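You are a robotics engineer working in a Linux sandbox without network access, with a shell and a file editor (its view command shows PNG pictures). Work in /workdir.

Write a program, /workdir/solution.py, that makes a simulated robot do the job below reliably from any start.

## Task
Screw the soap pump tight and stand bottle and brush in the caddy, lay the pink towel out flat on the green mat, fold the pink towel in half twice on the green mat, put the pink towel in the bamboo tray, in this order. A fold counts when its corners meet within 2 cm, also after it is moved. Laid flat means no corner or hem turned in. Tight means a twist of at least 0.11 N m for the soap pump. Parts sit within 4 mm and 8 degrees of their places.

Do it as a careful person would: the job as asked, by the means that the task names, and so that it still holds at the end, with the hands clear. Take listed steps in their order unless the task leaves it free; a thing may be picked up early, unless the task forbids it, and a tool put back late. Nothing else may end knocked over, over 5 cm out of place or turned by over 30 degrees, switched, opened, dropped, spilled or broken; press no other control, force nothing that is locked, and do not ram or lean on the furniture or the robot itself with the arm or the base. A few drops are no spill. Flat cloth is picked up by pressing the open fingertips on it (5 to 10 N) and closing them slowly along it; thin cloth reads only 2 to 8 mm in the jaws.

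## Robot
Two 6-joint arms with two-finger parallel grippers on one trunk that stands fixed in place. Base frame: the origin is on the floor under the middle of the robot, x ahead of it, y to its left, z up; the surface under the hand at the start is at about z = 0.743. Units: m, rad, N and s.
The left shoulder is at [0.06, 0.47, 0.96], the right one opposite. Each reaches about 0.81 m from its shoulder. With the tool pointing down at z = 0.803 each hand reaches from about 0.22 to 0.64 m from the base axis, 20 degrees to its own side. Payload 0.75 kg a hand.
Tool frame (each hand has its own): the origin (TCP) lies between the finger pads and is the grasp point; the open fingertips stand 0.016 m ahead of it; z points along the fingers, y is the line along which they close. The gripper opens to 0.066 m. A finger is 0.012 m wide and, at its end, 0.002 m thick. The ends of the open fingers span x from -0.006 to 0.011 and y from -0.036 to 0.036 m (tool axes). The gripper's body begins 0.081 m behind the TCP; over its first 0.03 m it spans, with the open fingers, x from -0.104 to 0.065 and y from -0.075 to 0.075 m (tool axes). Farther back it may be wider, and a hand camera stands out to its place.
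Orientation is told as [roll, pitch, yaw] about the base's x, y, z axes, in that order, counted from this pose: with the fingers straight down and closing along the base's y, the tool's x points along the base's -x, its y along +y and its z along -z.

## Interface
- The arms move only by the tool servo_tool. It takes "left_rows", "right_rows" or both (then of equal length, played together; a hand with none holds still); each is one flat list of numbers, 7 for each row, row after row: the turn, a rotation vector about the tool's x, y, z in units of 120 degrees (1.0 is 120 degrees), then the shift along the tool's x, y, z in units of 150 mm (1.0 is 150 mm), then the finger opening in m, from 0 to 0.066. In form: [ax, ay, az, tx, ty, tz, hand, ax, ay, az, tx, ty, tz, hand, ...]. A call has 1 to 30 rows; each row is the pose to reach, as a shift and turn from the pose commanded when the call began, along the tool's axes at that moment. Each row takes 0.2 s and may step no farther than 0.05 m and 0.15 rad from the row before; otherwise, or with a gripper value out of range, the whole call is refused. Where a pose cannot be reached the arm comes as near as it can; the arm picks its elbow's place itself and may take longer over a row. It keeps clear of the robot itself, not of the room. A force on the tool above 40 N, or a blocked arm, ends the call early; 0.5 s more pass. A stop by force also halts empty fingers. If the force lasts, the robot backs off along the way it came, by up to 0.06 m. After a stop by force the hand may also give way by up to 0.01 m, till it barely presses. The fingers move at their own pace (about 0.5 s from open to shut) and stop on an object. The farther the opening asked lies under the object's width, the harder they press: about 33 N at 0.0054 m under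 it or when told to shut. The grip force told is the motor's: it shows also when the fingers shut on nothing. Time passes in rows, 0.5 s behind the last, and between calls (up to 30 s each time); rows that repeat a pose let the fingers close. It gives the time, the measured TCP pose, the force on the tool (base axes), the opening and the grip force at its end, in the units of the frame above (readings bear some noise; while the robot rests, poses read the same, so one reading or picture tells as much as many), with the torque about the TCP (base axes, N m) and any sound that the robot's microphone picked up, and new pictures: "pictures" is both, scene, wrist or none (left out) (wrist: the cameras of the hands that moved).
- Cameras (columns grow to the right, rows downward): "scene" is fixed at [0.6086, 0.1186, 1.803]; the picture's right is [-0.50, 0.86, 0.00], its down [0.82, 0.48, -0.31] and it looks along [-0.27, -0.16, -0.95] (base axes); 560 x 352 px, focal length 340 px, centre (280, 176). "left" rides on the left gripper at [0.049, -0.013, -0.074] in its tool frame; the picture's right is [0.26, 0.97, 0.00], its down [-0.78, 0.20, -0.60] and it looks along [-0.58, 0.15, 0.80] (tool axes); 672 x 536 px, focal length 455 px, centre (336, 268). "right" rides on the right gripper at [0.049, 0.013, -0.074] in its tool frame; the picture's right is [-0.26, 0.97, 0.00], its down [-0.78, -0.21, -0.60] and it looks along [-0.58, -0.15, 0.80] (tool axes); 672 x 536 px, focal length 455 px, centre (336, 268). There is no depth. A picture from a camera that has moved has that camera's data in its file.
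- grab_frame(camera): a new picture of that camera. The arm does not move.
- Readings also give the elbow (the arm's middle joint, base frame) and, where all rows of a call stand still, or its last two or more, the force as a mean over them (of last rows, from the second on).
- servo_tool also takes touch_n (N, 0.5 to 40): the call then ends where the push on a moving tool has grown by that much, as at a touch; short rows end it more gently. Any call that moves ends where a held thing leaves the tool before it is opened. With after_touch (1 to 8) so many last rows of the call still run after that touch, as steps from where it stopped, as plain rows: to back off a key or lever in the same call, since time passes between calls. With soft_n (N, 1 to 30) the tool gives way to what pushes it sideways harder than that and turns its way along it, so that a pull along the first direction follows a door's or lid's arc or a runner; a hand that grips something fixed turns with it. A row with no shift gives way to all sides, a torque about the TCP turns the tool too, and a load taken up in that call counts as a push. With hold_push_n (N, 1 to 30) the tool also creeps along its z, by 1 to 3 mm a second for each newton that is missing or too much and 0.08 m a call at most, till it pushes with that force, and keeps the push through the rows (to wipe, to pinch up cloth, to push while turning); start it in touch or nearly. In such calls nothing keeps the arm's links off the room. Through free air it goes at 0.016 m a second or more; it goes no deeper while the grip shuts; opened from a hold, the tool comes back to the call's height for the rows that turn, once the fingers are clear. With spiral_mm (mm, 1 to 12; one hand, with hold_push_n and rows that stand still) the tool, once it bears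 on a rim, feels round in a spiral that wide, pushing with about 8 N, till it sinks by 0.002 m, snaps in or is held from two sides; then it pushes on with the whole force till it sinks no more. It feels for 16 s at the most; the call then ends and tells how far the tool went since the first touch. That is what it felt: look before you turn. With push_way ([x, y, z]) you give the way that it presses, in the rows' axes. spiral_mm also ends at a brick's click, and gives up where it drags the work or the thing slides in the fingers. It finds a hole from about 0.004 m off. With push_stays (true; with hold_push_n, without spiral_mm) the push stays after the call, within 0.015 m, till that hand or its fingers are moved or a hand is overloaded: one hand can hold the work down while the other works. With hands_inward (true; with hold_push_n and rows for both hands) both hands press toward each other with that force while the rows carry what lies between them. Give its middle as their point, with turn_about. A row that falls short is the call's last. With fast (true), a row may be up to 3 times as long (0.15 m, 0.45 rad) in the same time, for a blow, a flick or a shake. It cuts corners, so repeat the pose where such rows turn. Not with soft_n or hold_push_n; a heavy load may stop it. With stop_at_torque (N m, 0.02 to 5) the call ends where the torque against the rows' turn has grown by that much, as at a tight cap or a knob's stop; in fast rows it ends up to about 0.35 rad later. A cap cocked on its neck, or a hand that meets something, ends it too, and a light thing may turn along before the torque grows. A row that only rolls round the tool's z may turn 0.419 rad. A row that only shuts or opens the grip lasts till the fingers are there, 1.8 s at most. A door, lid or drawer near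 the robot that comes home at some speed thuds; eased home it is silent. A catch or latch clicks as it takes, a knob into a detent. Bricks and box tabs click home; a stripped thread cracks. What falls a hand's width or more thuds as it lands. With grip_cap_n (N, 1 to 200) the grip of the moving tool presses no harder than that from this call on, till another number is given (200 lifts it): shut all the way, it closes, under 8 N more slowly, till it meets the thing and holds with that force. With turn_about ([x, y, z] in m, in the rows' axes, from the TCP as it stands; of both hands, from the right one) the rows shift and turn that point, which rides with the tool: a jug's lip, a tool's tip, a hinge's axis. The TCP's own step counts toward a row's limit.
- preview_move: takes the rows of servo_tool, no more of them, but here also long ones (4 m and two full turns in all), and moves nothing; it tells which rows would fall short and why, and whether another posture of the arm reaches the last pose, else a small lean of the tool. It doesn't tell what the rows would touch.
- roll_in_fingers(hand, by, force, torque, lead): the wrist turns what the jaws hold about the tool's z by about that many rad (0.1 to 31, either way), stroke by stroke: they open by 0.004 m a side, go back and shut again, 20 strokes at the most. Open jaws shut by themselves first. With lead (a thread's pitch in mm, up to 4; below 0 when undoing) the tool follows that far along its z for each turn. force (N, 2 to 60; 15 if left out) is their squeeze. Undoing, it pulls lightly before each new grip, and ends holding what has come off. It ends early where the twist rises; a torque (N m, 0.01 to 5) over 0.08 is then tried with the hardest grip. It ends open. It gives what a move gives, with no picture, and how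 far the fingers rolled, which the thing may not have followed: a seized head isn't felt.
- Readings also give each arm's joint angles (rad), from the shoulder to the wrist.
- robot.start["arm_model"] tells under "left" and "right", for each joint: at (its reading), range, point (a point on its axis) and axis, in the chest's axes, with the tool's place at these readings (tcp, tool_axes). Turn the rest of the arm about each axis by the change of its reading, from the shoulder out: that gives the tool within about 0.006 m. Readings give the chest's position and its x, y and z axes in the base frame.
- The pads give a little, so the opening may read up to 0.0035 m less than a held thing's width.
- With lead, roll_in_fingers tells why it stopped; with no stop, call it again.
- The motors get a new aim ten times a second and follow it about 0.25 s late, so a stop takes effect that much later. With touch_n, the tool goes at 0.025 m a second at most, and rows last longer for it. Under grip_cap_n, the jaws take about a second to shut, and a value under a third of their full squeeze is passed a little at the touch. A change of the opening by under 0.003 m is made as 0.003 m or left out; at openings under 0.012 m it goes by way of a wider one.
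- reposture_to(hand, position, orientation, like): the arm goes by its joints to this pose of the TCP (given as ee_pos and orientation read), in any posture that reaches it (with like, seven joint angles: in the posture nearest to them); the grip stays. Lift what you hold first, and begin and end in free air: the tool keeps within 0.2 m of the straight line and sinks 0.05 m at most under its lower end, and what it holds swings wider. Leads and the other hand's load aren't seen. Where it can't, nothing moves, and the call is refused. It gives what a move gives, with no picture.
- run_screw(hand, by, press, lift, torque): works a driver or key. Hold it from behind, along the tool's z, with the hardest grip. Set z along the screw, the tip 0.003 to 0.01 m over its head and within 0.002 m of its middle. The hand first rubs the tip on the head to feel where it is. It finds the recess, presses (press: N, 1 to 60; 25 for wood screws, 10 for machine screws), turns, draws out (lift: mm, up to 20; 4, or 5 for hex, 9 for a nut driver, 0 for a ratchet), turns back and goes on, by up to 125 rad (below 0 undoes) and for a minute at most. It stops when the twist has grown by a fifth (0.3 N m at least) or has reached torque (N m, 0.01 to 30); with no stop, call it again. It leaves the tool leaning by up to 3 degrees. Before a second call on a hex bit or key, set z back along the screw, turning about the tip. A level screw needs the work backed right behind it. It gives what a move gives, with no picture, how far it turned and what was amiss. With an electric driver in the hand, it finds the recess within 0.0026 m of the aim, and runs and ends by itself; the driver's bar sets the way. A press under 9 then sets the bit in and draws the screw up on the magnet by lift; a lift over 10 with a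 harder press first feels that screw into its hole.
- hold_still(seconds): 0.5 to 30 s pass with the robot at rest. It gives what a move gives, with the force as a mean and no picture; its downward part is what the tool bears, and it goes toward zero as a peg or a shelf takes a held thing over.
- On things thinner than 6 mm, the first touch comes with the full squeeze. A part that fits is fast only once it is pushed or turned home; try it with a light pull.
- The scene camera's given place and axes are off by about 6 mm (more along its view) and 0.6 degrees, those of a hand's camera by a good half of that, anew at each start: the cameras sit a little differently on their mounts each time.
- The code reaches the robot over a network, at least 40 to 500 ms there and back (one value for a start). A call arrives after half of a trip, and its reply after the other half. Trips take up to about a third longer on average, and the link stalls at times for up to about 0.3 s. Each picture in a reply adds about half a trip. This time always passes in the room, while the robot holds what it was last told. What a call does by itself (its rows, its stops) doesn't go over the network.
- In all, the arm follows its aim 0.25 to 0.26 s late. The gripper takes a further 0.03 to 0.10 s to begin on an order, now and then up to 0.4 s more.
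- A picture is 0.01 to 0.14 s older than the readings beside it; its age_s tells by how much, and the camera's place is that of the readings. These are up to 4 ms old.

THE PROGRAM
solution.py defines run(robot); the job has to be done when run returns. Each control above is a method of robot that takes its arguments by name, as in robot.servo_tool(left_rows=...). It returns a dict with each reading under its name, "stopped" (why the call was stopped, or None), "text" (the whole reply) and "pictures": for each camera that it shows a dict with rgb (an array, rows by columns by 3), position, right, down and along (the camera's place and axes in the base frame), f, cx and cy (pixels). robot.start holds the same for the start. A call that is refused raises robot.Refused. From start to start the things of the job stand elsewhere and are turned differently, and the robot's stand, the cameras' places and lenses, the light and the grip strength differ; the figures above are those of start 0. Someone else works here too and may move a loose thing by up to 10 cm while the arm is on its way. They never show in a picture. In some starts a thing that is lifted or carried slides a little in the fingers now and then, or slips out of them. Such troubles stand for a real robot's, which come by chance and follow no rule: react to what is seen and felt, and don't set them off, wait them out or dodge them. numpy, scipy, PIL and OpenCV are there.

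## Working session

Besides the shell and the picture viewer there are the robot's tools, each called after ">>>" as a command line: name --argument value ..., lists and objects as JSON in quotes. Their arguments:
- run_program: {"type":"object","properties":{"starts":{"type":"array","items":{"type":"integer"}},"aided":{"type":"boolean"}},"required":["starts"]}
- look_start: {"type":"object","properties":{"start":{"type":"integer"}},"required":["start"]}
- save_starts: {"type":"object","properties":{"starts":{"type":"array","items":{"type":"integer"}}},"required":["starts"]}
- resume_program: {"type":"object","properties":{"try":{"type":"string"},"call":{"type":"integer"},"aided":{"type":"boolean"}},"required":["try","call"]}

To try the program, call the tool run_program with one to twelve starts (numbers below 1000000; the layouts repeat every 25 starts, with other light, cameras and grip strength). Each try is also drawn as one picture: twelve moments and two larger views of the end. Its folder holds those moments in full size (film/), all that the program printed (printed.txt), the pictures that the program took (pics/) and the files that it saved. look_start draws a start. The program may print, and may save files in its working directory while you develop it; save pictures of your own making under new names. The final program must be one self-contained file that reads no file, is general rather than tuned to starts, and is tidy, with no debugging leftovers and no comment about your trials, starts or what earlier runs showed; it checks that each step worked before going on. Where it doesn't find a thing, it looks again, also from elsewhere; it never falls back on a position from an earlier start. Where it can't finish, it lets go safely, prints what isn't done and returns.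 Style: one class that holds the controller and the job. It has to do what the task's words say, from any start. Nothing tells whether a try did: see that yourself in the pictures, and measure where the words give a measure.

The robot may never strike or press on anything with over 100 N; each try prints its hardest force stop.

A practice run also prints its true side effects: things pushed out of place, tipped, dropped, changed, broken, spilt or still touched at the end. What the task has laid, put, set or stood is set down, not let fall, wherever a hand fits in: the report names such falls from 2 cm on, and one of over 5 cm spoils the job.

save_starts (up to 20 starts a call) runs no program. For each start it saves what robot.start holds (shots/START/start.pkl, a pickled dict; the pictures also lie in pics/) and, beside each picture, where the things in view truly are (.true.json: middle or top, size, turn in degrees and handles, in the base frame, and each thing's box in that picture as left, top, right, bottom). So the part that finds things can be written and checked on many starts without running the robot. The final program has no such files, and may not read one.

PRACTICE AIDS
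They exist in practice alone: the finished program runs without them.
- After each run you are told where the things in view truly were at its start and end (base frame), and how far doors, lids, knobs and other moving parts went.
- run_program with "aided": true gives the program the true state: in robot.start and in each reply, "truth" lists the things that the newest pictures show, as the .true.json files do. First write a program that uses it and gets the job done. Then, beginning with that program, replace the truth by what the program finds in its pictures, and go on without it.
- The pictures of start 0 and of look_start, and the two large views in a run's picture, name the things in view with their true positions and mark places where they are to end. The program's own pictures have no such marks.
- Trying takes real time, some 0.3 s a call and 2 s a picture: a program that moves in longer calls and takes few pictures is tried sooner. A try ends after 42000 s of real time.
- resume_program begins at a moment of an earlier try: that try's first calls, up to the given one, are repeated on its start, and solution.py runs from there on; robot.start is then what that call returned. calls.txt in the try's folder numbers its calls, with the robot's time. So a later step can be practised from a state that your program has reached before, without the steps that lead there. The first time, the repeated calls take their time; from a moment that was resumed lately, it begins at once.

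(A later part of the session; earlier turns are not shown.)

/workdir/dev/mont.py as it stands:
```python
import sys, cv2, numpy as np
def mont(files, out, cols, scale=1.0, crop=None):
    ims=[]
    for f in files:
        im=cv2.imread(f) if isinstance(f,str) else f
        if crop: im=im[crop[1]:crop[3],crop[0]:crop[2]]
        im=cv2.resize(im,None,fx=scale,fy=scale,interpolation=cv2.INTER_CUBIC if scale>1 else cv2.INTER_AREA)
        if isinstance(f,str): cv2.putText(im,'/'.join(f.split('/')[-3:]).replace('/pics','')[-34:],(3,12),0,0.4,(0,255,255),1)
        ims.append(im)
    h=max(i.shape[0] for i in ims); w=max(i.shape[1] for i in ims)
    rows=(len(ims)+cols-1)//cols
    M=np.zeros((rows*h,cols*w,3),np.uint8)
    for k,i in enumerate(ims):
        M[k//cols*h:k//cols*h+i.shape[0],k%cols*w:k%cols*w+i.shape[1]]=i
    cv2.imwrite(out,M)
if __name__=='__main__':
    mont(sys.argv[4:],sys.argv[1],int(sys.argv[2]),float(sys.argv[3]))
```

View /workdir/dev/m1.png

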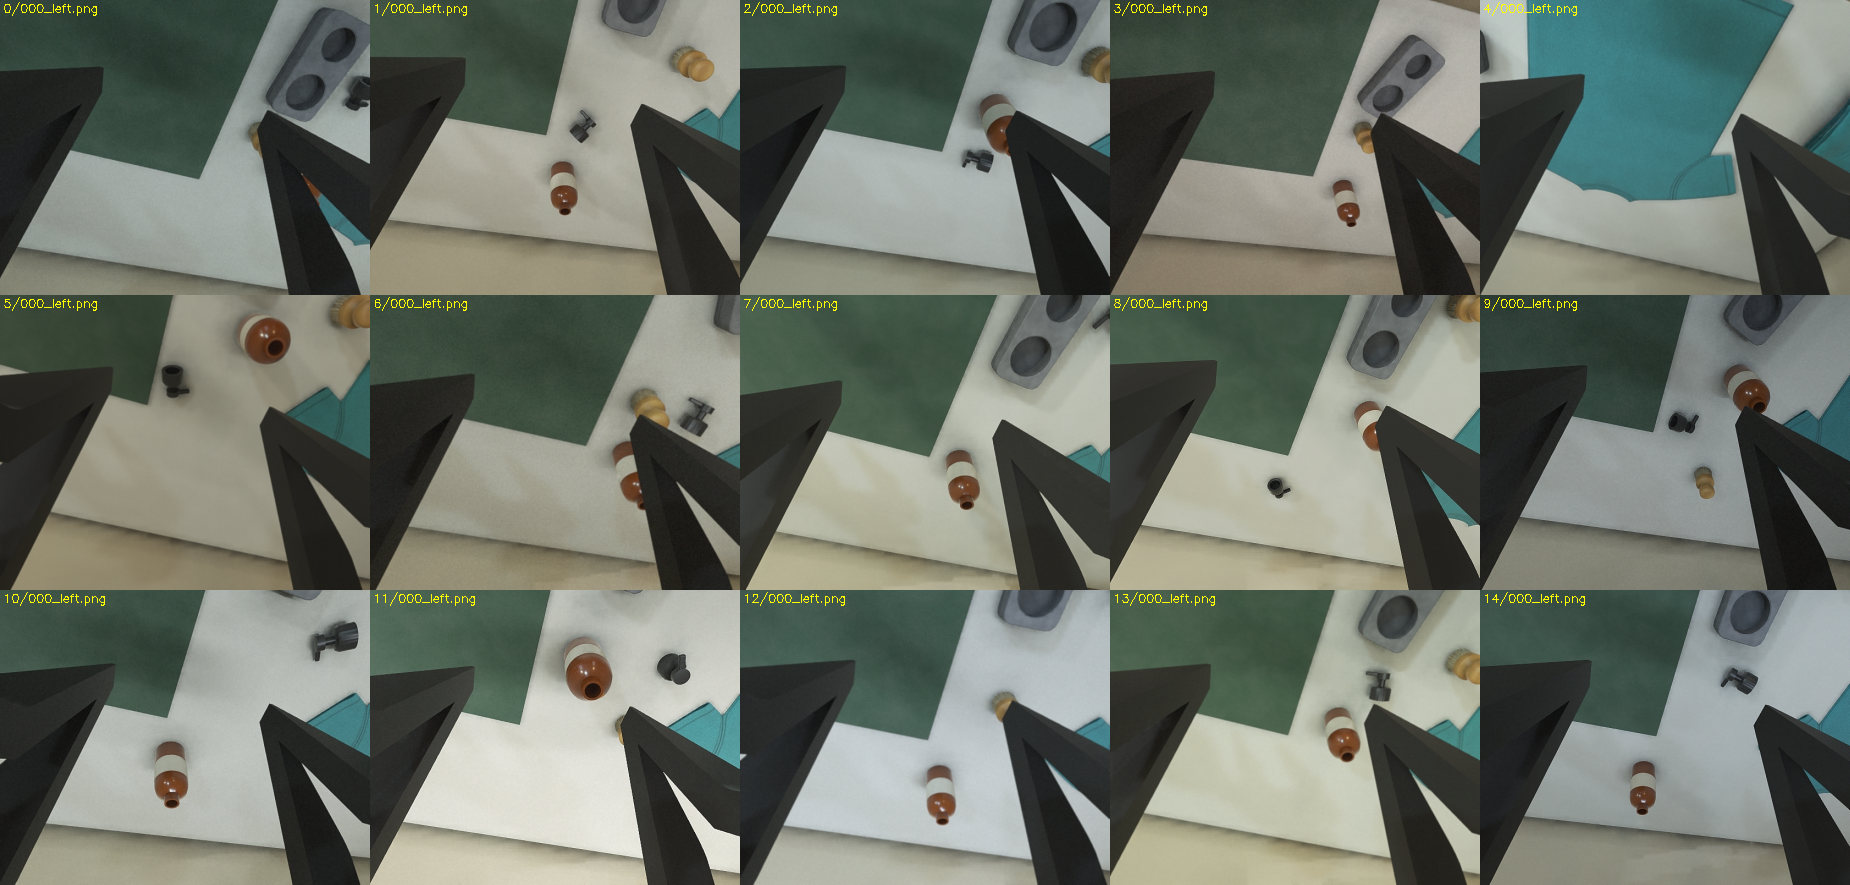

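```bash
cd /workdir; cat > dev/kin.py <<'E'
import numpy as np
from scipy.spatial.transform import Rotation as Rot
np.set_printoptions(precision=4,suppress=True,linewidth=170)
R0=np.diag([-1.,1,-1])
def ori(rpy): return Rot.from_euler('xyz',rpy).as_matrix()@R0
def rv(v): return Rot.from_rotvec(v).as_matrix()
def logr(R): return Rot.from_matrix(R).as_rotvec()
IDX=[0,1,3,4,5,6]
class Kin:
    def __init__(s,start,h):
        m=start['arm_model'][h]; c=np.array([0,0,.96])
        s.at=np.array(m['at'])[IDX]; s.rng=np.array(m['range'])[IDX]
        s.pt=np.array(m['point'])[IDX]+c; s.ax=np.array(m['axis'])[IDX]; s.ax/=np.linalg.norm(s.ax,axis=1)[:,None]
        s.tcp=np.array(m['tcp'])+c; s.R=Rot.from_matrix(np.array(m['tool_axes']).T).as_matrix()
    def chain(s,q):
        R=np.eye(3); t=np.zeros(3); P=[];A=[]
        Rs=rv(s.ax*(np.asarray(q)-s.at)[:,None])
        for j in range(6):
            P.append(R@s.pt[j]+t); A.append(R@s.ax[j])
            t=t+R@(s.pt[j]-Rs[j]@s.pt[j]); R=R@Rs[j]
        return R@s.tcp+t,R@s.R,np.array(P),np.array(A)
    def fk(s,q): return s.chain(q)[:2]
    def jac(s,q):
        p,R,P,A=s.chain(q); return p,R,np.vstack([np.cross(A,p-P).T,A.T])
    def ik(s,p,R,q,it=40):
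        q=np.array(q,float)
        for i in range(it):
            pp,RR,J=s.jac(q); e=np.r_[p-pp,logr(R@RR.T)]
            if np.abs(e).max()<1e-6: break
            d=np.linalg.solve(J.T@J+1e-5*np.eye(6),J.T@e); d*=min(1,.4/np.abs(d).max()); q=q+d
        ok=np.abs(e).max()<1e-3 and (q>s.rng[:,0]).all() and (q<s.rng[:,1]).all()
        return q,ok
def qof(r,h): return np.array(r[h+'_joint angles'])[IDX]
def pose(r,h): return np.array(r[h+'_ee_pos']),ori(r[h+'_orientation'])
E
cat > dev/t1.py <<'E'
import pickle,sys; sys.path.insert(0,'/workdir/dev')
from kin import *
st=pickle.load(open('shots/0/start.pkl','rb')); log=pickle.load(open('runs/004_start0/log.pkl','rb'))
K={h:Kin(st,h) for h in('left','right')}
for h in K:
    p,R,P,A=K[h].chain(np.zeros(6)); print(p,R,P,A,sep='\n')
for h,p,R,r in log:
    q=qof(r,h); pp,RR=K[h].fk(q); pm,Rm=pose(r,h)
    qc,ok=K[h].ik(p,R,q); qm,_=K[h].ik(pm,Rm,q)
    print(h,(pp-pm)*1000,logr(RR@Rm.T)*1000,'lag',np.round((qm-qc)*1000,1))
print(log[3][3].keys()); print(log[3][3]['truth'])
E
python3 dev/t1.py
```

```text
[0.1195 0.4699 1.7598]
[[ 1.      0.0008 -0.0007]
 [-0.0008  1.      0.0001]
 [ 0.0007 -0.0001  1.    ]]
[[0.06   0.47   0.912 ]
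 [0.06   0.47   0.96  ]
 [0.1195 0.47   1.26  ]
 [0.1195 0.47   1.4601]
 [0.1196 0.47   1.5601]
 [0.1196 0.47   1.6648]]
[[ 0.      0.     -1.    ]
 [-0.      1.      0.    ]
 [-0.      1.     -0.    ]
 [-0.0001  0.     -1.    ]
 [ 0.0001  1.      0.    ]
 [-0.0001 -0.     -1.    ]]
[ 0.1194 -0.47    1.7597]
[[ 1.     -0.0007 -0.0008]
 [ 0.0007  1.      0.0001]
 [ 0.0008 -0.0001  1.    ]]
[[ 0.06   -0.47    0.9119]
 [ 0.06   -0.47    0.96  ]
 [ 0.1195 -0.47    1.26  ]
 [ 0.1196 -0.4699  1.46  ]
 [ 0.1195 -0.47    1.56  ]
 [ 0.1195 -0.4699  1.6647]]
[[ 0.      0.      1.    ]
 [-0.      1.      0.    ]
 [-0.      1.     -0.    ]
 [-0.0001  0.      1.    ]
 [-0.0001  1.     -0.    ]
 [-0.      0.0001  1.    ]]
left [-0.418  -0.183   0.2539] [-0.8538 -0.5957 -2.6008] lag [-0.1 16.2 -3.2  2.3  1.1 -0.6]
left [ 0.0154  0.1491 -0.2241] [ 0.6576  1.2722 -1.6461] lag [ -7.5  11.2  -1.8  12.4  -1.1 -14.3]
left [-0.1462  0.1737 -0.1351] [-0.0738  0.7915  1.3462] lag [ -2.  -13.   -4.2  18.5   3.2 -16.2]
left [-0.0685  0.1053 -0.0742] [-1.074  -0.0976  0.4413] lag [ -6.6   7.8  16.3  15.7  -9.1 -15.7]
left [-0.2893  0.3291 -0.5473] [ 0.8102  2.0587 -0.3426] lag [ -5.8 -16.3  12.5   9.2  -5.6 -11.4]
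left [-0.0544  0.05   -0.1056] [ 1.681  -0.4729 -1.7619] lag [ -0.7 -16.3  -3.   11.7   2.7 -10.3]
left [-0.2897  0.3146  0.0187] [ 0.1632  0.3607 -1.2637] lag [-1.1  9.6 10.7  9.5 -6.9 -7.9]
left [-0.071  -0.1159 -0.3172] [ 0.1892 -0.058  -1.8648] lag [ -1.8 -12.6  12.8   9.8  -6.4  -5.1]
left [-0.0935 -0.2906  0.227 ] [-1.0866 -1.6949 -0.5245] lag [ -1.9 -10.3  -6.6   9.3   5.7  -6.3]
left [-0.1893 -0.2517 -0.548 ] [ 0.0113  1.2622 -1.7038] lag [-1.9 20.5 11.1  9.2 -7.  -5.1]
left [-0.2933 -0.0269  0.3498] [0.5492 0.0172 1.5342] lag [-2.5 -8.4 10.1 12.4 -4.  -8.4]
left [ 0.1766 -0.2008  0.1807] [-0.895  -1.8891 -1.5175] lag [ -2.2 -12.8  -3.2  11.3   6.7  -6.6]
left [ 0.1342 -0.2533  0.4035] [-0.7045 -1.5798 -2.3634] lag [-2.4 22.3  8.6 11.5 -2.5 -6.1]
left [ 0.1925 -0.2177  0.1233] [ 0.4707 -1.0002  0.3339] lag [ -7.8  15.9  -6.7  12.6   2.4 -19.7]
left [-0.1121 -0.1718  0.0117] [ 0.8519  0.0087 -1.6674] lag [ -6.   15.   -5.2  12.7   1.8 -11. ]
left [ 0.2879  0.1282 -0.0883] [0.8519 0.0078 0.3326] lag [ -4.6  13.8  -4.4  12.7   2.  -11.5]
left [-0.0788 -0.1377  0.4905] [ 1.156  -0.6827 -0.4691] lag [-16.   13.2  16.1  17.1  -8.5 -14.9]
right [ 0.0167 -0.3253 -0.2623] [-0.0584  0.8372  0.0872] lag [ 1.5 -5.2  1.7  6.5  5.3 -2.6]
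dict_keys(['stopped', 'text', 'time_s', 'left_ee_pos', 'left_orientation', 'left_contact_force', 'left_ft_torque', 'left_grip_width', 'left_gripper_force', 'left_joint angles', 'left_elbow', 'right_ee_pos', 'right_orientation', 'right_contact_force', 'right_ft_torque', 'right_grip_width', 'right_gripper_force', 'right_joint angles', 'right_elbow', "left joints allow a turn about the tool's z of", 'chest position', 'chest axes', 'truth', 'pictures'])
[{'name': 'stone caddy', 'centre': [0.323, 0.336, 0.757], 'size': [0.068, 0.136, 0.034], 'yaw': -95.0, 'tilt': 0, 'foot_top_z': [0.74, 0.774]}, {'name': 'soap bottle', 'centre': [0.481, 0.389, 0.794], 'size': [0.05, 0.05, 0.108], 'yaw': 145.0, 'tilt': 0, 'foot_top_z': [0.74, 0.848]}, {'name': 'nail brush', 'centre': [0.439, 0.316, 0.773], 'size': [0.038, 0.038, 0.066], 'yaw': -94.0, 'tilt': 0, 'foot_top_z': [0.74, 0.806]}, {'name': 'soap pump', 'centre': [0.336, 0.429, 0.753], 'size': [0.032, 0.043, 0.043], 'yaw': 58.0, 'tilt': 103, 'foot_top_z': [0.728, 0.779]}, {'name': 'pink towel', 'centre': [0.608, -0.288, 0.766], 'corners': [[0.54, -0.378, 0.748], [0.693, -0.38, 0.755], [0.59, -0.146, 0.743], [0.558, -0.174, 0.75]], 'top_z': 0.813, 'own_corners': [[0.627, -0.371, 0.743], [0.671, -0.278, 0.743], [0.59, -0.146, 0.743], [0.65, -0.344, 0.805]], 'lies_open': 0.2}, {'name': 'green mat', 'top': [0.38, -0.005, 0.743], 'size': [0.52, 0.37], 'yaw': -90.0}, {'name': 'towel tray', 'top': [0.37, -0.395, 0.746], 'size': [0.196, 0.276], 'yaw': -90.0}, {'name': 'teal t-shirt', 'centre': [0.437, 0.72, 0.742], 'corners': [[0.205, 0.553, 0.742], [0.551, 0.467, 0.743], [0.551, 0.972, 0.743], [0.205, 0.886, 0.742]], 'top_z': 0.748, 'own_corners': [[0.205, 0.553, 0.742], [0.205, 0.886, 0.742], [0.551, 0.972, 0.743], [0.551, 0.467, 0.743]], 'lies_open':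 1.0, 'neck': [0.639, 0.72, 0.742]}, {'name': 'bamboo tray', 'centre': [0.37, -0.395, 0.751], 'size': [0.21, 0.29, 0.022], 'yaw': -90.0, 'tilt': 0, 'foot_top_z': [0.74, 0.762]}]
```

```bash
cd /workdir; cat > dev/base.py <<'E'
import sys,time,pickle; sys.path.insert(0,'/workdir/dev')
from kin import *
H=('left','right')
CAM={'left':(np.array([.0485,-.013,-.074]),np.array([.2558,.9667,0]),np.array([-.577,.1526,.8024])),
     'right':(np.array([.0485,.013,-.074]),np.array([-.2558,.9667,0]),np.array([-.577,-.1526,.8024]))}
class J:
    def __init__(s,robot):
        s.r=robot; s.last=robot.start; s.log=[]
        s.cmd={h:pose(s.last,h) for h in H}
        s.g={h:s.last[h+'_grip_width'] for h in H}
        st=robot.start if 'arm_model' in robot.start else pickle.load(open('/workdir/shots/0/start.pkl','rb'))
        s.K={h:Kin(st,h) for h in H}
    def go(s,h,p,R,g=None,step=.045,pics=None,quiet=False,**kw):
        p0,Ra=s.cmd[h]; p=np.array(p,float)
        if g is not None: s.g[h]=g
        v=logr(Ra.T@R); d=Ra.T@(p-p0)
        n=int(max(np.linalg.norm(d)/step,np.linalg.norm(v)/.14))+1
        rows=[]
        for i in list(range(1,n+1)):
            rows+=list(v*i/n/np.radians(120))+list(d*i/n/.15)+[s.g[h]]
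        if pics: kw['pictures']=pics
        t=time.time()
        r=s.r.servo_tool(**{h+'_rows':[float(x) for x in rows]},**kw)
        s.cmd[h]=(p,R); s.last=r; s.log.append((h,p,R,r))
        pm,Rm=pose(r,h)
        if not quiet: print(h,'rows',n,'real %.1f'%(time.time()-t),'t',r['time_s'],'err',np.round((pm-p)*1000,1),np.round(np.degrees(logr(Rm@R.T)),1),r['stopped'],r[h+'_contact_force'],r[h+'_grip_width'],flush=True)
        return r
E
cat > dev/gen_cal.py <<'E'
from base import *
st=pickle.load(open('/workdir/shots/0/start.pkl','rb'))
rng=np.random.default_rng(1); out={}
for h in H:
    K=Kin(st,h); sg=1 if h=='left' else -1; L=[]; q=K.at.copy(); pp,Rp=K.fk(q)
    while len(L)<26:
        yaw=rng.uniform(-1.3,1.3)-sg*.6; pitch=rng.uniform(-.5,.9); roll=rng.uniform(-.35,.35)
        R=rv([0,0,yaw])@rv([0,pitch,0])@rv([roll,0,0])@R0
        look=np.array([.38+rng.uniform(-.08,.08),sg*rng.uniform(-.05,.2),.743]); d=rng.uniform(.33,.6)
        c=look-R@(CAM[h][2]-.2*np.cross(CAM[h][2],CAM[h][1]))*d; p=c-R@CAM[h][0]
        if p[2]<.93 or p[0]<.22 or sg*p[1]<-.1: continue
        qq=q.copy(); ok=True
        for a in np.linspace(0,1,12)[1:]:
            qn,o=K.ik(pp+(p-pp)*a,Rp@rv(logr(Rp.T@R)*a),qq)
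            if not o or np.abs(qn-qq).max()>.4 or qn[4]<.3 or qn[4]>2.0 or qn[2]<.5 or abs(qn[5])>2.8: ok=False;break
            qq=qn
        if not ok: continue
        L.append((p,R)); q=qq; pp,Rp=p,R; print(h,p,q)
    out[h]=L
pickle.dump(out,open('/workdir/dev/cal_poses.pkl','wb'))
E
cd dev; python3 gen_cal.py; cd ..; cat > solution.py <<'E'
import sys; sys.path.insert(0,'/workdir/dev')
from base import *
def run(robot):
    j=J(robot); P=pickle.load(open('/workdir/dev/cal_poses.pkl','rb'))
    home={h:j.cmd[h] for h in H}
    j.go('right',[.25,-.55,1.05],ori([0,0,0]))
    for h in H:
        j.go(h,*home[h])
        for p,R in P[h]: j.go(h,p,R,pics='wrist')
        j.go(h,[.35,.15*(1 if h=='left' else -1),1.05],ori([0,0,0]))
        for g in(.066,.05,.035,.02,.0):
            j.go(h,[.68,.15*(1 if h=='left' else -1),.87],ori([0,0.3,0]),g=g)
            j.go(h,*j.cmd[h],pics='wrist')
        j.go(h,[.25,.55*(1 if h=='left' else -1),1.05],ori([0,0,0]),g=.066,pics='scene')
    pickle.dump((robot.start,j.log),open('log.pkl','wb'))
E
```

```text
left [0.2741 0.4021 0.9921] [ 0.0278 -0.6723  2.4453  0.3616  1.0629 -1.455 ]
left [0.2645 0.3649 0.9459] [ 0.1703 -0.6075  2.5863  0.4721  0.8584 -1.2496]
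left [0.3761 0.2605 1.0765] [ 0.4513  0.0937  1.4229  0.2574  1.6782 -1.1597]
left [0.3319 0.0587 1.0187] [0.8469 0.4215 1.1609 0.3524 1.5043 0.7551]
left [0.3965 0.2833 1.0568] [ 0.4037  0.3123  1.2118  0.2141  1.9521 -0.4238]
left [0.3029 0.3755 1.085 ] [ 0.2393 -0.3871  1.8887  0.1714  1.5519 -1.3212]
left [0.3574 0.3085 1.1402] [ 0.3692 -0.1526  1.4971  0.2184  1.6402 -1.3963]
left [0.4065 0.0968 0.9858] [ 0.8289  0.6381  0.8684 -0.0172  1.7185 -0.5099]
left [0.4406 0.1442 0.9989] [ 0.6912  0.6304  0.8405  0.0419  1.7834 -0.857 ]
left [0.2951 0.1011 1.0137] [0.8181 0.139  1.6186 0.4435 1.2272 1.2592]
left [0.244 0.158 1.093] [ 1.068  -0.0908  1.5753 -0.0545  1.5013  0.7743]
left [0.3079 0.2676 1.0793] [ 0.6136 -0.2041  1.7394  0.1139  1.496  -0.7782]
left [0.3893 0.1242 0.9967] [ 0.8236  0.5926  0.9219 -0.035   1.8236 -0.6214]
left [0.3236 0.3153 0.9384] [ 0.504  -0.3143  2.3751  0.0635  0.685  -1.1634]
left [0.2418 0.119  1.0831] [ 1.1071  0.1596  1.2914 -0.0292  1.7361 -0.1204]
left [0.4335 0.1831 1.0095] [ 0.6164  0.6068  0.8636  0.096   1.9128 -0.9861]
left [0.3658 0.1816 1.0162] [ 0.8975  0.3144  1.3321 -0.3028  1.6614 -0.4941]
left [0.449  0.1534 0.9889] [ 0.6283  0.6308  0.8793  0.1396  1.7493 -1.0427]
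left [0.319  0.2118 1.1086] [ 0.8274  0.0722  1.323  -0.0826  1.8012 -0.7322]
left [0.2223 0.1975 1.1892] [ 0.8635 -0.1151  1.2874  0.2882  1.8971  1.135 ]
left [0.3489 0.3199 1.0691] [ 0.2009 -0.0476  1.6771  0.4661  1.6768 -1.293 ]
left [0.2735 0.0071 1.0292] [ 1.2608  0.6887  0.6682 -0.3348  1.8933 -0.4925]
left [0.2961 0.2144 1.0238] [ 0.8923 -0.0939  1.8088 -0.1213  1.332   0.1403]
left [0.3677 0.2803 0.9819] [ 0.4754 -0.0116  1.8578  0.1483  1.22   -0.3528]
left [0.3281 0.3128 1.0884] [ 0.3718 -0.33    1.8581  0.2529  1.3684 -1.3192]
left [0.317  0.2965 1.1436] [ 0.6306 -0.3279  1.6599 -0.0581  1.5105 -1.2436]
right [ 0.4078 -0.2997  1.0863] [ 0.231   0.1405  1.3761  0.4518  1.7353 -1.0785]
right [ 0.266  -0.3501  0.995 ] [ 0.3196 -0.6528  2.4275  0.2966  0.9939 -1.1001]
right [ 0.2453 -0.2478  1.1803] [ 0.7275 -0.1521  1.3483  0.2338  1.9691 -0.1193]
right [ 0.3806 -0.1952  1.0658] [0.5887 0.3127 1.1585 0.2635 1.8097 0.4056]
right [ 0.292  -0.3025  1.026 ] [ 0.5319 -0.1569  1.8721  0.1331  1.5485 -0.7351]
right [ 0.3237 -0.1391  1.0513] [ 0.9338  0.4114  1.0494 -0.0819  1.934  -0.2219]
right [ 0.2211 -0.2908  1.1802] [ 0.9546 -0.4214  1.5903 -0.1448  1.8105 -0.6133]
right [ 0.3035 -0.2709  1.0864] [ 0.71   -0.0517  1.5519 -0.0405  1.7868 -0.5499]
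right [ 0.2348 -0.0363  1.0824] [ 1.2315  0.2249  1.2229 -0.1028  1.4688  1.1892]
right [ 0.2362 -0.1465  1.0848] [0.9774 0.0111 1.4859 0.1754 1.6209 0.2746]
right [ 0.2959 -0.2934  1.0255] [ 0.4344 -0.3066  2.0451  0.3233  1.2801 -0.6962]
right [ 0.3207 -0.1605  0.9428] [ 0.8317 -0.0056  2.0413  0.1215  0.7062 -0.2695]
right [ 0.3424 -0.2453  0.9762] [ 0.4094 -0.0398  1.9895  0.545   1.1296 -0.9958]
right [ 0.2394 -0.4115  1.1073] [ 0.0528 -0.7785  2.0934  0.2468  1.5126 -1.4012]
right [ 0.2752 -0.1791  1.0317] [0.8739 0.2084 1.4285 0.1119 1.803  0.2908]
right [ 0.3561 -0.1049  0.9849] [0.8796 0.5407 1.0474 0.0236 1.7323 0.7394]
right [ 0.2775 -0.1223  0.9788] [0.9546 0.2086 1.5773 0.1198 1.3782 0.1941]
right [ 0.3084 -0.1176  0.9915] [ 1.0128  0.5555  1.048  -0.1304  1.9415 -0.3529]
right [ 0.3264 -0.3377  1.0775] [ 0.3534 -0.2716  1.8131  0.1597  1.505  -1.4714]
right [ 0.3291 -0.2763  1.0231] [ 0.6065 -0.1359  1.8513  0.0288  1.3453 -0.5758]
right [ 0.362  -0.1556  1.0181] [0.6693 0.3662 1.2461 0.3037 1.6864 1.1996]
right [ 0.3613 -0.2497  0.9986] [ 0.4343  0.0813  1.7247  0.3796  1.4    -0.8205]
right [ 0.3142 -0.3774  1.037 ] [ 0.0511 -0.2399  1.9678  0.4082  1.5487 -1.5396]
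right [ 0.2842 -0.2627  1.0101] [ 0.6971 -0.1715  1.932   0.0764  1.368  -0.3019]
right [ 0.3764 -0.2845  1.155 ] [ 0.3603  0.0988  1.1613  0.3375  1.931  -0.9078]
right [0.2406 0.0339 0.9343] [ 1.3495  0.8555  0.6887 -0.3414  1.7682  0.9229]
```

>>> run_program --starts '[0,1]' --aided true

```text
start 0: the program ran to its end; ended at 183 s after 79 calls; force stops 0; side effects: none; picture: runs/005_start0/film.png
truly, at the start (base frame, m): stone caddy middle [0.323, 0.336, 0.757], turned -95.0 degrees; soap bottle middle [0.481, 0.389, 0.794], turned 145.0 degrees; nail brush middle [0.439, 0.316, 0.773], turned -94.0 degrees; soap pump middle [0.336, 0.429, 0.753], turned 58.0 degrees; pink towel middle [0.608, -0.288, 0.766], its own corners [[0.627, -0.371, 0.743], [0.671, -0.278, 0.743], [0.59, -0.146, 0.743], [0.65, -0.344, 0.805]], 20% lying open; green mat top [0.38, -0.005, 0.743], turned -90.0 degrees; towel tray top [0.37, -0.395, 0.746], turned -90.0 degrees; bamboo tray middle [0.37, -0.395, 0.751], turned -90.0 degrees
truly, at the end (base frame, m): stone caddy middle [0.323, 0.336, 0.757], turned -95.0 degrees; soap bottle middle [0.481, 0.389, 0.794], turned 145.0 degrees; nail brush middle [0.439, 0.316, 0.773], turned -94.0 degrees; soap pump middle [0.336, 0.429, 0.753], turned 58.0 degrees; pink towel middle [0.608, -0.288, 0.766], its own corners [[0.627, -0.371, 0.743], [0.671, -0.278, 0.743], [0.59, -0.146, 0.743], [0.65, -0.344, 0.805]], 20% lying open; green mat top [0.38, -0.005, 0.743], turned -90.0 degrees; towel tray top [0.37, -0.395, 0.746], turned -90.0 degrees
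-4.2] 0.066
right rows 6 real 5.1 t 128.9 err [-0.8 -0.1 -4.1] [1.  0.8 0.1] None [0.0, 1.6, -5.2] 0.066
right rows 9 real 6.0 t 132.0 err [-0.  -3.9  3.5] [ 0.4 -0.7  0.1] None [-5.5, -8.6, -5.3] 0.066
right rows 4 real 4.5 t 133.9 err [-1.5 -3.5  4.5] [ 0.2 -0.1  0.1] None [-8.3, -10.9, -3.6] 0.066
right rows 5 real 4.4 t 136.1 err [ 3.2  0.1 -5.6] [-0.8  0.2 -0.4] None [7.4, 9.5, 1.4] 0.066
right rows 6 real 4.9 t 138.4 err [ 0.4 -0.4  3.3] [ 0.7 -0.1 -0.5] None [-7.9, -12.4, -3.7] 0.066
right rows 6 real 4.9 t 140.9 err [ 2.   1.5 -2.3] [ 0.2  0.1 -0.2] None [7.5, 4.6, 2.5] 0.066
right rows 5 real 4.2 t 143.1 err [-1.9 -3.   4.5] [ 0.9 -0.2  0.1] None [-2.1, -4.2, -0.1] 0.066
right rows 13 real 7.3 t 147.1 err [-0.6 -1.1  3. ] [ 0.4 -0.2  0.1] None [-10.9, -7.8, -4.4] 0.066
right rows 13 real 7.0 t 150.8 err [ 2.1  2.  -4.4] [-0.3  0.8 -0.1] None [10.7, 5.9, 0.2] 0.066
right rows 4 real 3.8 t 152.8 err [ 2.8  0.7 -2.5] [ 0.5  0.4 -0.1] None [8.5, 1.2, 1.8] 0.066
right rows 5 real 3.9 t 155.0 err [-2.1 -2.3  1.7] [ 0.8 -0.5  0.1] None [-4.7, -4.4, -4.0] 0.066
right rows 4 real 4.1 t 157.0 err [-4.6 -2.5  0.2] [ 0.3 -0.3 -0.6] None [-9.7, -1.6, -7.7] 0.066
right rows 10 real 5.8 t 160.2 err [-0.  -0.6  3.2] [ 0.1 -0.3  0.4] None [-3.2, -18.5, -2.2] 0.066
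right rows 6 real 4.0 t 162.6 err [ 0.8  4.  -8.4] [-0.5  0.1  0. ] None [8.6, 9.5, 3.7] 0.066
right rows 9 real 3.7 t 165.0 err [-176.3    0.7   98.3] [ 0.4 -9.2 -0. ] None [-6.0, -3.6, -1.0] 0.066
right rows 1 real 2.8 t 166.2 err [-176.1    0.6   98.3] [ 0.5 -9.2 -0. ] None [-5.8, -2.1, 0.0] 0.066
right rows 1 real 2.5 t 167.8 err [-176.     0.5   98.1] [ 0.4 -9.2 -0.1] None [-5.8, -3.1, 0.4] 0.05
right rows 1 real 2.5 t 169.0 err [-175.9    0.5   98.1] [ 0.4 -9.2 -0.1] None [-4.0, -3.0, -0.2] 0.05
right rows 1 real 2.6 t 170.6 err [-175.7    0.5   98.3] [ 0.4 -9.2 -0.1] None [-4.0, -1.3, 1.1] 0.035
right rows 1 real 2.6 t 171.9 err [-175.6    0.4   98.2] [ 0.4 -9.2 -0.1] None [-2.8, -1.9, 1.6] 0.035
right rows 1 real 2.4 t 173.4 err [-175.5    0.5   98. ] [ 0.4 -9.2 -0.1] None [-0.3, -0.8, 2.6] 0.02
right rows 1 real 2.5 t 174.6 err [-175.5    0.5   97.8] [ 0.4 -9.2 -0.1] None [-0.3, -0.8, 1.5] 0.02
right rows 1 real 2.6 t 176.3 err [-175.5    0.3   97.5] [ 0.4 -9.2 -0.1] None [-4.8, -3.1, 0.4] 0.0
right rows 1 real 2.4 t 177.4 err [-175.5    0.4   97.5] [ 0.4 -9.2 -0.1] None [-3.1, -2.7, 0.2] 0.0
right rows 14 real 8.1 t 182.3 err [-197.3    1.9   17.1] [ 1.6 -9.9  0.3] None [1.3, 3.7, -5.1] 0.0656

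start 1: the program ran to its end; ended at 144 s after 79 calls; force stops 0; side effects: none; picture: runs/005_start1/film.png
truly, at the start (base frame, m): stone caddy middle [0.296, 0.326, 0.757], turned -91.0 degrees; soap bottle middle [0.643, 0.304, 0.794], turned 84.0 degrees; nail brush middle [0.384, 0.435, 0.773], turned -124.0 degrees; soap pump middle [0.527, 0.312, 0.753], turned -164.0 degrees; pink towel middle [0.669, -0.269, 0.766], its own corners [[0.662, -0.347, 0.743], [0.741, -0.283, 0.743], [0.706, -0.124, 0.743], [0.702, -0.325, 0.813]], 20% lying open; green mat top [0.38, -0.005, 0.743], turned -90.0 degrees; towel tray top [0.37, -0.395, 0.746], turned -90.0 degrees; bamboo tray middle [0.37, -0.395, 0.751], turned -90.0 degrees
truly, at the end (base frame, m): stone caddy middle [0.296, 0.326, 0.757], turned -91.0 degrees; soap bottle middle [0.643, 0.304, 0.794], turned 84.0 degrees; nail brush middle [0.384, 0.435, 0.773], turned -124.0 degrees; soap pump middle [0.527, 0.312, 0.753], turned -164.0 degrees; pink towel middle [0.669, -0.269, 0.766], its own corners [[0.662, -0.347, 0.743], [0.741, -0.283, 0.743], [0.706, -0.124, 0.743], [0.702, -0.325, 0.813]], 20% lying open; green mat top [0.38, -0.005, 0.743], turned -90.0 degrees; towel tray top [0.37, -0.395, 0.746], turned -90.0 degrees
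 6 real 4.2 t 102.2 err [-2.7 -0.1 -6.3] [ 0.7  0.7 -0.2] None [0.9, 1.2, -7.5] 0.066
right rows 9 real 5.5 t 104.7 err [ 0.5 -2.9  3.2] [ 0.4 -0.5  0.1] None [-8.0, -10.6, -5.3] 0.066
right rows 4 real 3.2 t 106.1 err [-3.9 -4.   3.7] [-0.   0.3  0.2] None [-10.1, -12.9, -4.8] 0.066
right rows 5 real 3.8 t 107.8 err [ 2.9 -0.2 -6.2] [-1.2  0.5 -0.5] None [8.7, 10.6, 1.3] 0.066
right rows 6 real 3.8 t 109.7 err [-0.3 -1.   2.8] [ 0.6 -0.1 -0.7] None [-9.7, -15.1, -5.2] 0.066
right rows 6 real 4.0 t 111.5 err [ 4.   0.9 -2.3] [0.2 0.2 0.1] None [9.7, 3.3, 4.5] 0.066
right rows 5 real 3.7 t 113.2 err [-1.2 -1.1  5.3] [ 0.8 -0.5  0.3] None [-1.4, -1.8, 2.7] 0.066
right rows 13 real 6.4 t 116.4 err [-0.9 -1.5  3. ] [ 0.2 -0.4  0.5] None [-11.8, -9.2, -5.3] 0.066
right rows 13 real 6.9 t 119.8 err [ 3.3  1.  -6. ] [-0.2  1.2 -0. ] None [12.1, 4.9, 2.2] 0.066
right rows 4 real 4.0 t 121.4 err [ 2.6 -0.2 -2.5] [ 0.4  0.4 -0.2] None [10.2, 1.2, 3.1] 0.066
right rows 5 real 4.2 t 123.3 err [-2.  -2.1 -0.5] [ 0.5 -0.2  0. ] None [-6.0, -6.8, -2.9] 0.066
right rows 4 real 4.0 t 124.7 err [-5.1 -1.5  0.2] [ 0.1 -0.3 -0.4] None [-11.0, -4.0, -9.9] 0.066
right rows 10 real 6.3 t 127.7 err [ 1.2 -1.5  1.5] [-0.2  0.   0.3] None [-6.4, -24.3, -5.1] 0.066
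right rows 6 real 3.5 t 129.6 err [ 4.5  2.6 -9.9] [-0.5  0.2  0.1] None [10.1, 10.2, 3.4] 0.066
right rows 9 real 3.1 t 131.3 err [-177.8    1.2   98.4] [ 0.4 -9.3 -0.2] None [-11.5, -7.2, -1.7] 0.066
right rows 1 real 2.1 t 132.1 err [-177.7    1.2   98.4] [ 0.4 -9.4 -0.2] None [-11.7, -6.6, -2.8] 0.066
right rows 1 real 1.8 t 133.2 err [-177.1    1.8   98.5] [ 0.6 -9.3 -0.1] None [-11.6, -7.5, -1.6] 0.0499
right rows 1 real 2.1 t 134.0 err [-177.1    1.8   98.6] [ 0.6 -9.3 -0.1] None [-11.2, -6.9, -1.9] 0.0499
right rows 1 real 1.8 t 135.0 err [-176.8    1.5   98.7] [ 0.6 -9.4 -0.1] None [-9.3, -6.0, -1.5] 0.035
right rows 1 real 2.4 t 135.8 err [-176.8    1.5   98.8] [ 0.6 -9.4 -0.1] None [-8.9, -6.8, -1.4] 0.035
right rows 1 real 1.5 t 136.7 err [-176.9    1.    98.2] [ 0.3 -9.1  0.1] None [-5.3, -5.1, -0.5] 0.02
right rows 1 real 2.1 t 137.5 err [-176.8    1.1   98.2] [ 0.3 -9.2  0.1] None [-5.7, -3.4, 0.2] 0.02
right rows 1 real 1.8 t 138.6 err [-176.7    1.4   98.4] [ 0.5 -9.2  0.1] None [-5.0, -2.8, 0.7] 0.0
right rows 1 real 2.0 t 139.4 err [-176.6    1.4   98.4] [ 0.4 -9.2  0.1] None [-3.9, -2.6, 0.4] 0.0
right rows 14 real 7.8 t 143.7 err [-197.8    3.7   19.1] [  1.5 -10.    0.1] None [1.9, 5.1, -7.0] 0.0658
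```

```bash
cd /workdir; ls runs
```

```text
002_start1
004_start0
005_start0
005_start1
```

```bash
cd /workdir; cat > dev/t2.py <<'E'
import sys; sys.path.insert(0,'/workdir/dev')
from base import *
import cv2
from mont import mont
st,log=pickle.load(open('runs/005_start0/log.pkl','rb'))
ims=[r['pictures'][h]['rgb'][...,::-1].copy() for h,p,R,r in log if h in r['pictures']]
print(len(ims))
mont(ims[:31],'dev/m1.png',7,.4)
print(log[-3][3]['text']); print(log[-11][3]['text'])
E
python3 dev/t2.py
```

```text
62
time_s: 176.3
left_ee_pos: [0.0505, 0.5508, 1.0705]
left_orientation: [-0.026, -0.173, 0.005]
left_contact_force: [0.5, -0.4, -1.2]
left_mean force: [0.47, -0.65, -0.06]
left_ft_torque: [0.0, -0.04, 0.02]
left_grip_width: 0.0657
left_gripper_force: 0.0
left_joint angles: [-2.044, -0.888, 0.0, 2.217, 0.15, 1.909, -1.998]
left_elbow: [0.149, 0.2958, 1.195]
right_ee_pos: [0.5045, -0.1497, 0.9675]
right_orientation: [0.008, 0.139, 0.0]
right_contact_force: [-4.8, -3.1, 0.4]
right_mean force: [-2.55, -1.56, 0.93]
right_ft_torque: [0.17, -0.18, -0.01]
right_grip_width: 0.0
right_gripper_force: 26.0
right_joint angles: [0.593, 1.0, 0.0, 0.257, 0.094, 1.997, 0.627]
right_elbow: [0.2961, -0.311, 1.0721]
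right joints allow a turn about the tool's z of: [2.443, -3.665]
chest position: [0.0001, -0.0, 0.9599]
chest axes: [[1.0, 0.0, 0.0], [0.0, 1.0, 0.0], [0.0, 0.0, 1.0]]
time_s: 165.0
left_ee_pos: [0.0505, 0.5507, 1.0706]
left_orientation: [-0.024, -0.173, 0.005]
left_contact_force: [0.8, -0.8, 0.9]
left_ft_torque: [-0.01, -0.01, 0.04]
left_grip_width: 0.0657
left_gripper_force: 0.1
left_joint angles: [-2.044, -0.888, 0.0, 2.217, 0.152, 1.909, -1.998]
left_elbow: [0.149, 0.2958, 1.195]
right_ee_pos: [0.5037, -0.1493, 0.9683]
right_orientation: [0.007, 0.139, 0.001]
right_contact_force: [-6.0, -3.6, -1.0]
right_ft_torque: [0.06, -0.24, -0.05]
right_grip_width: 0.066
right_gripper_force: 0.0
right_joint angles: [0.595, 1.0, 0.0, 0.251, 0.093, 2.0, 0.627]
right_elbow: [0.2959, -0.311, 1.072]
right hand out of reach, approached as far as the arm can: row 5 (row 5: the arm is stretched; short by 0.032 m and 0.017 rad)
right joints allow a turn about the tool's z of: [2.443, -3.665]
chest position: [0.0001, -0.0, 0.9599]
chest axes: [[1.0, 0.0, 0.0], [0.0, 1.0, 0.0], [0.0, 0.0, 1.0]]
```

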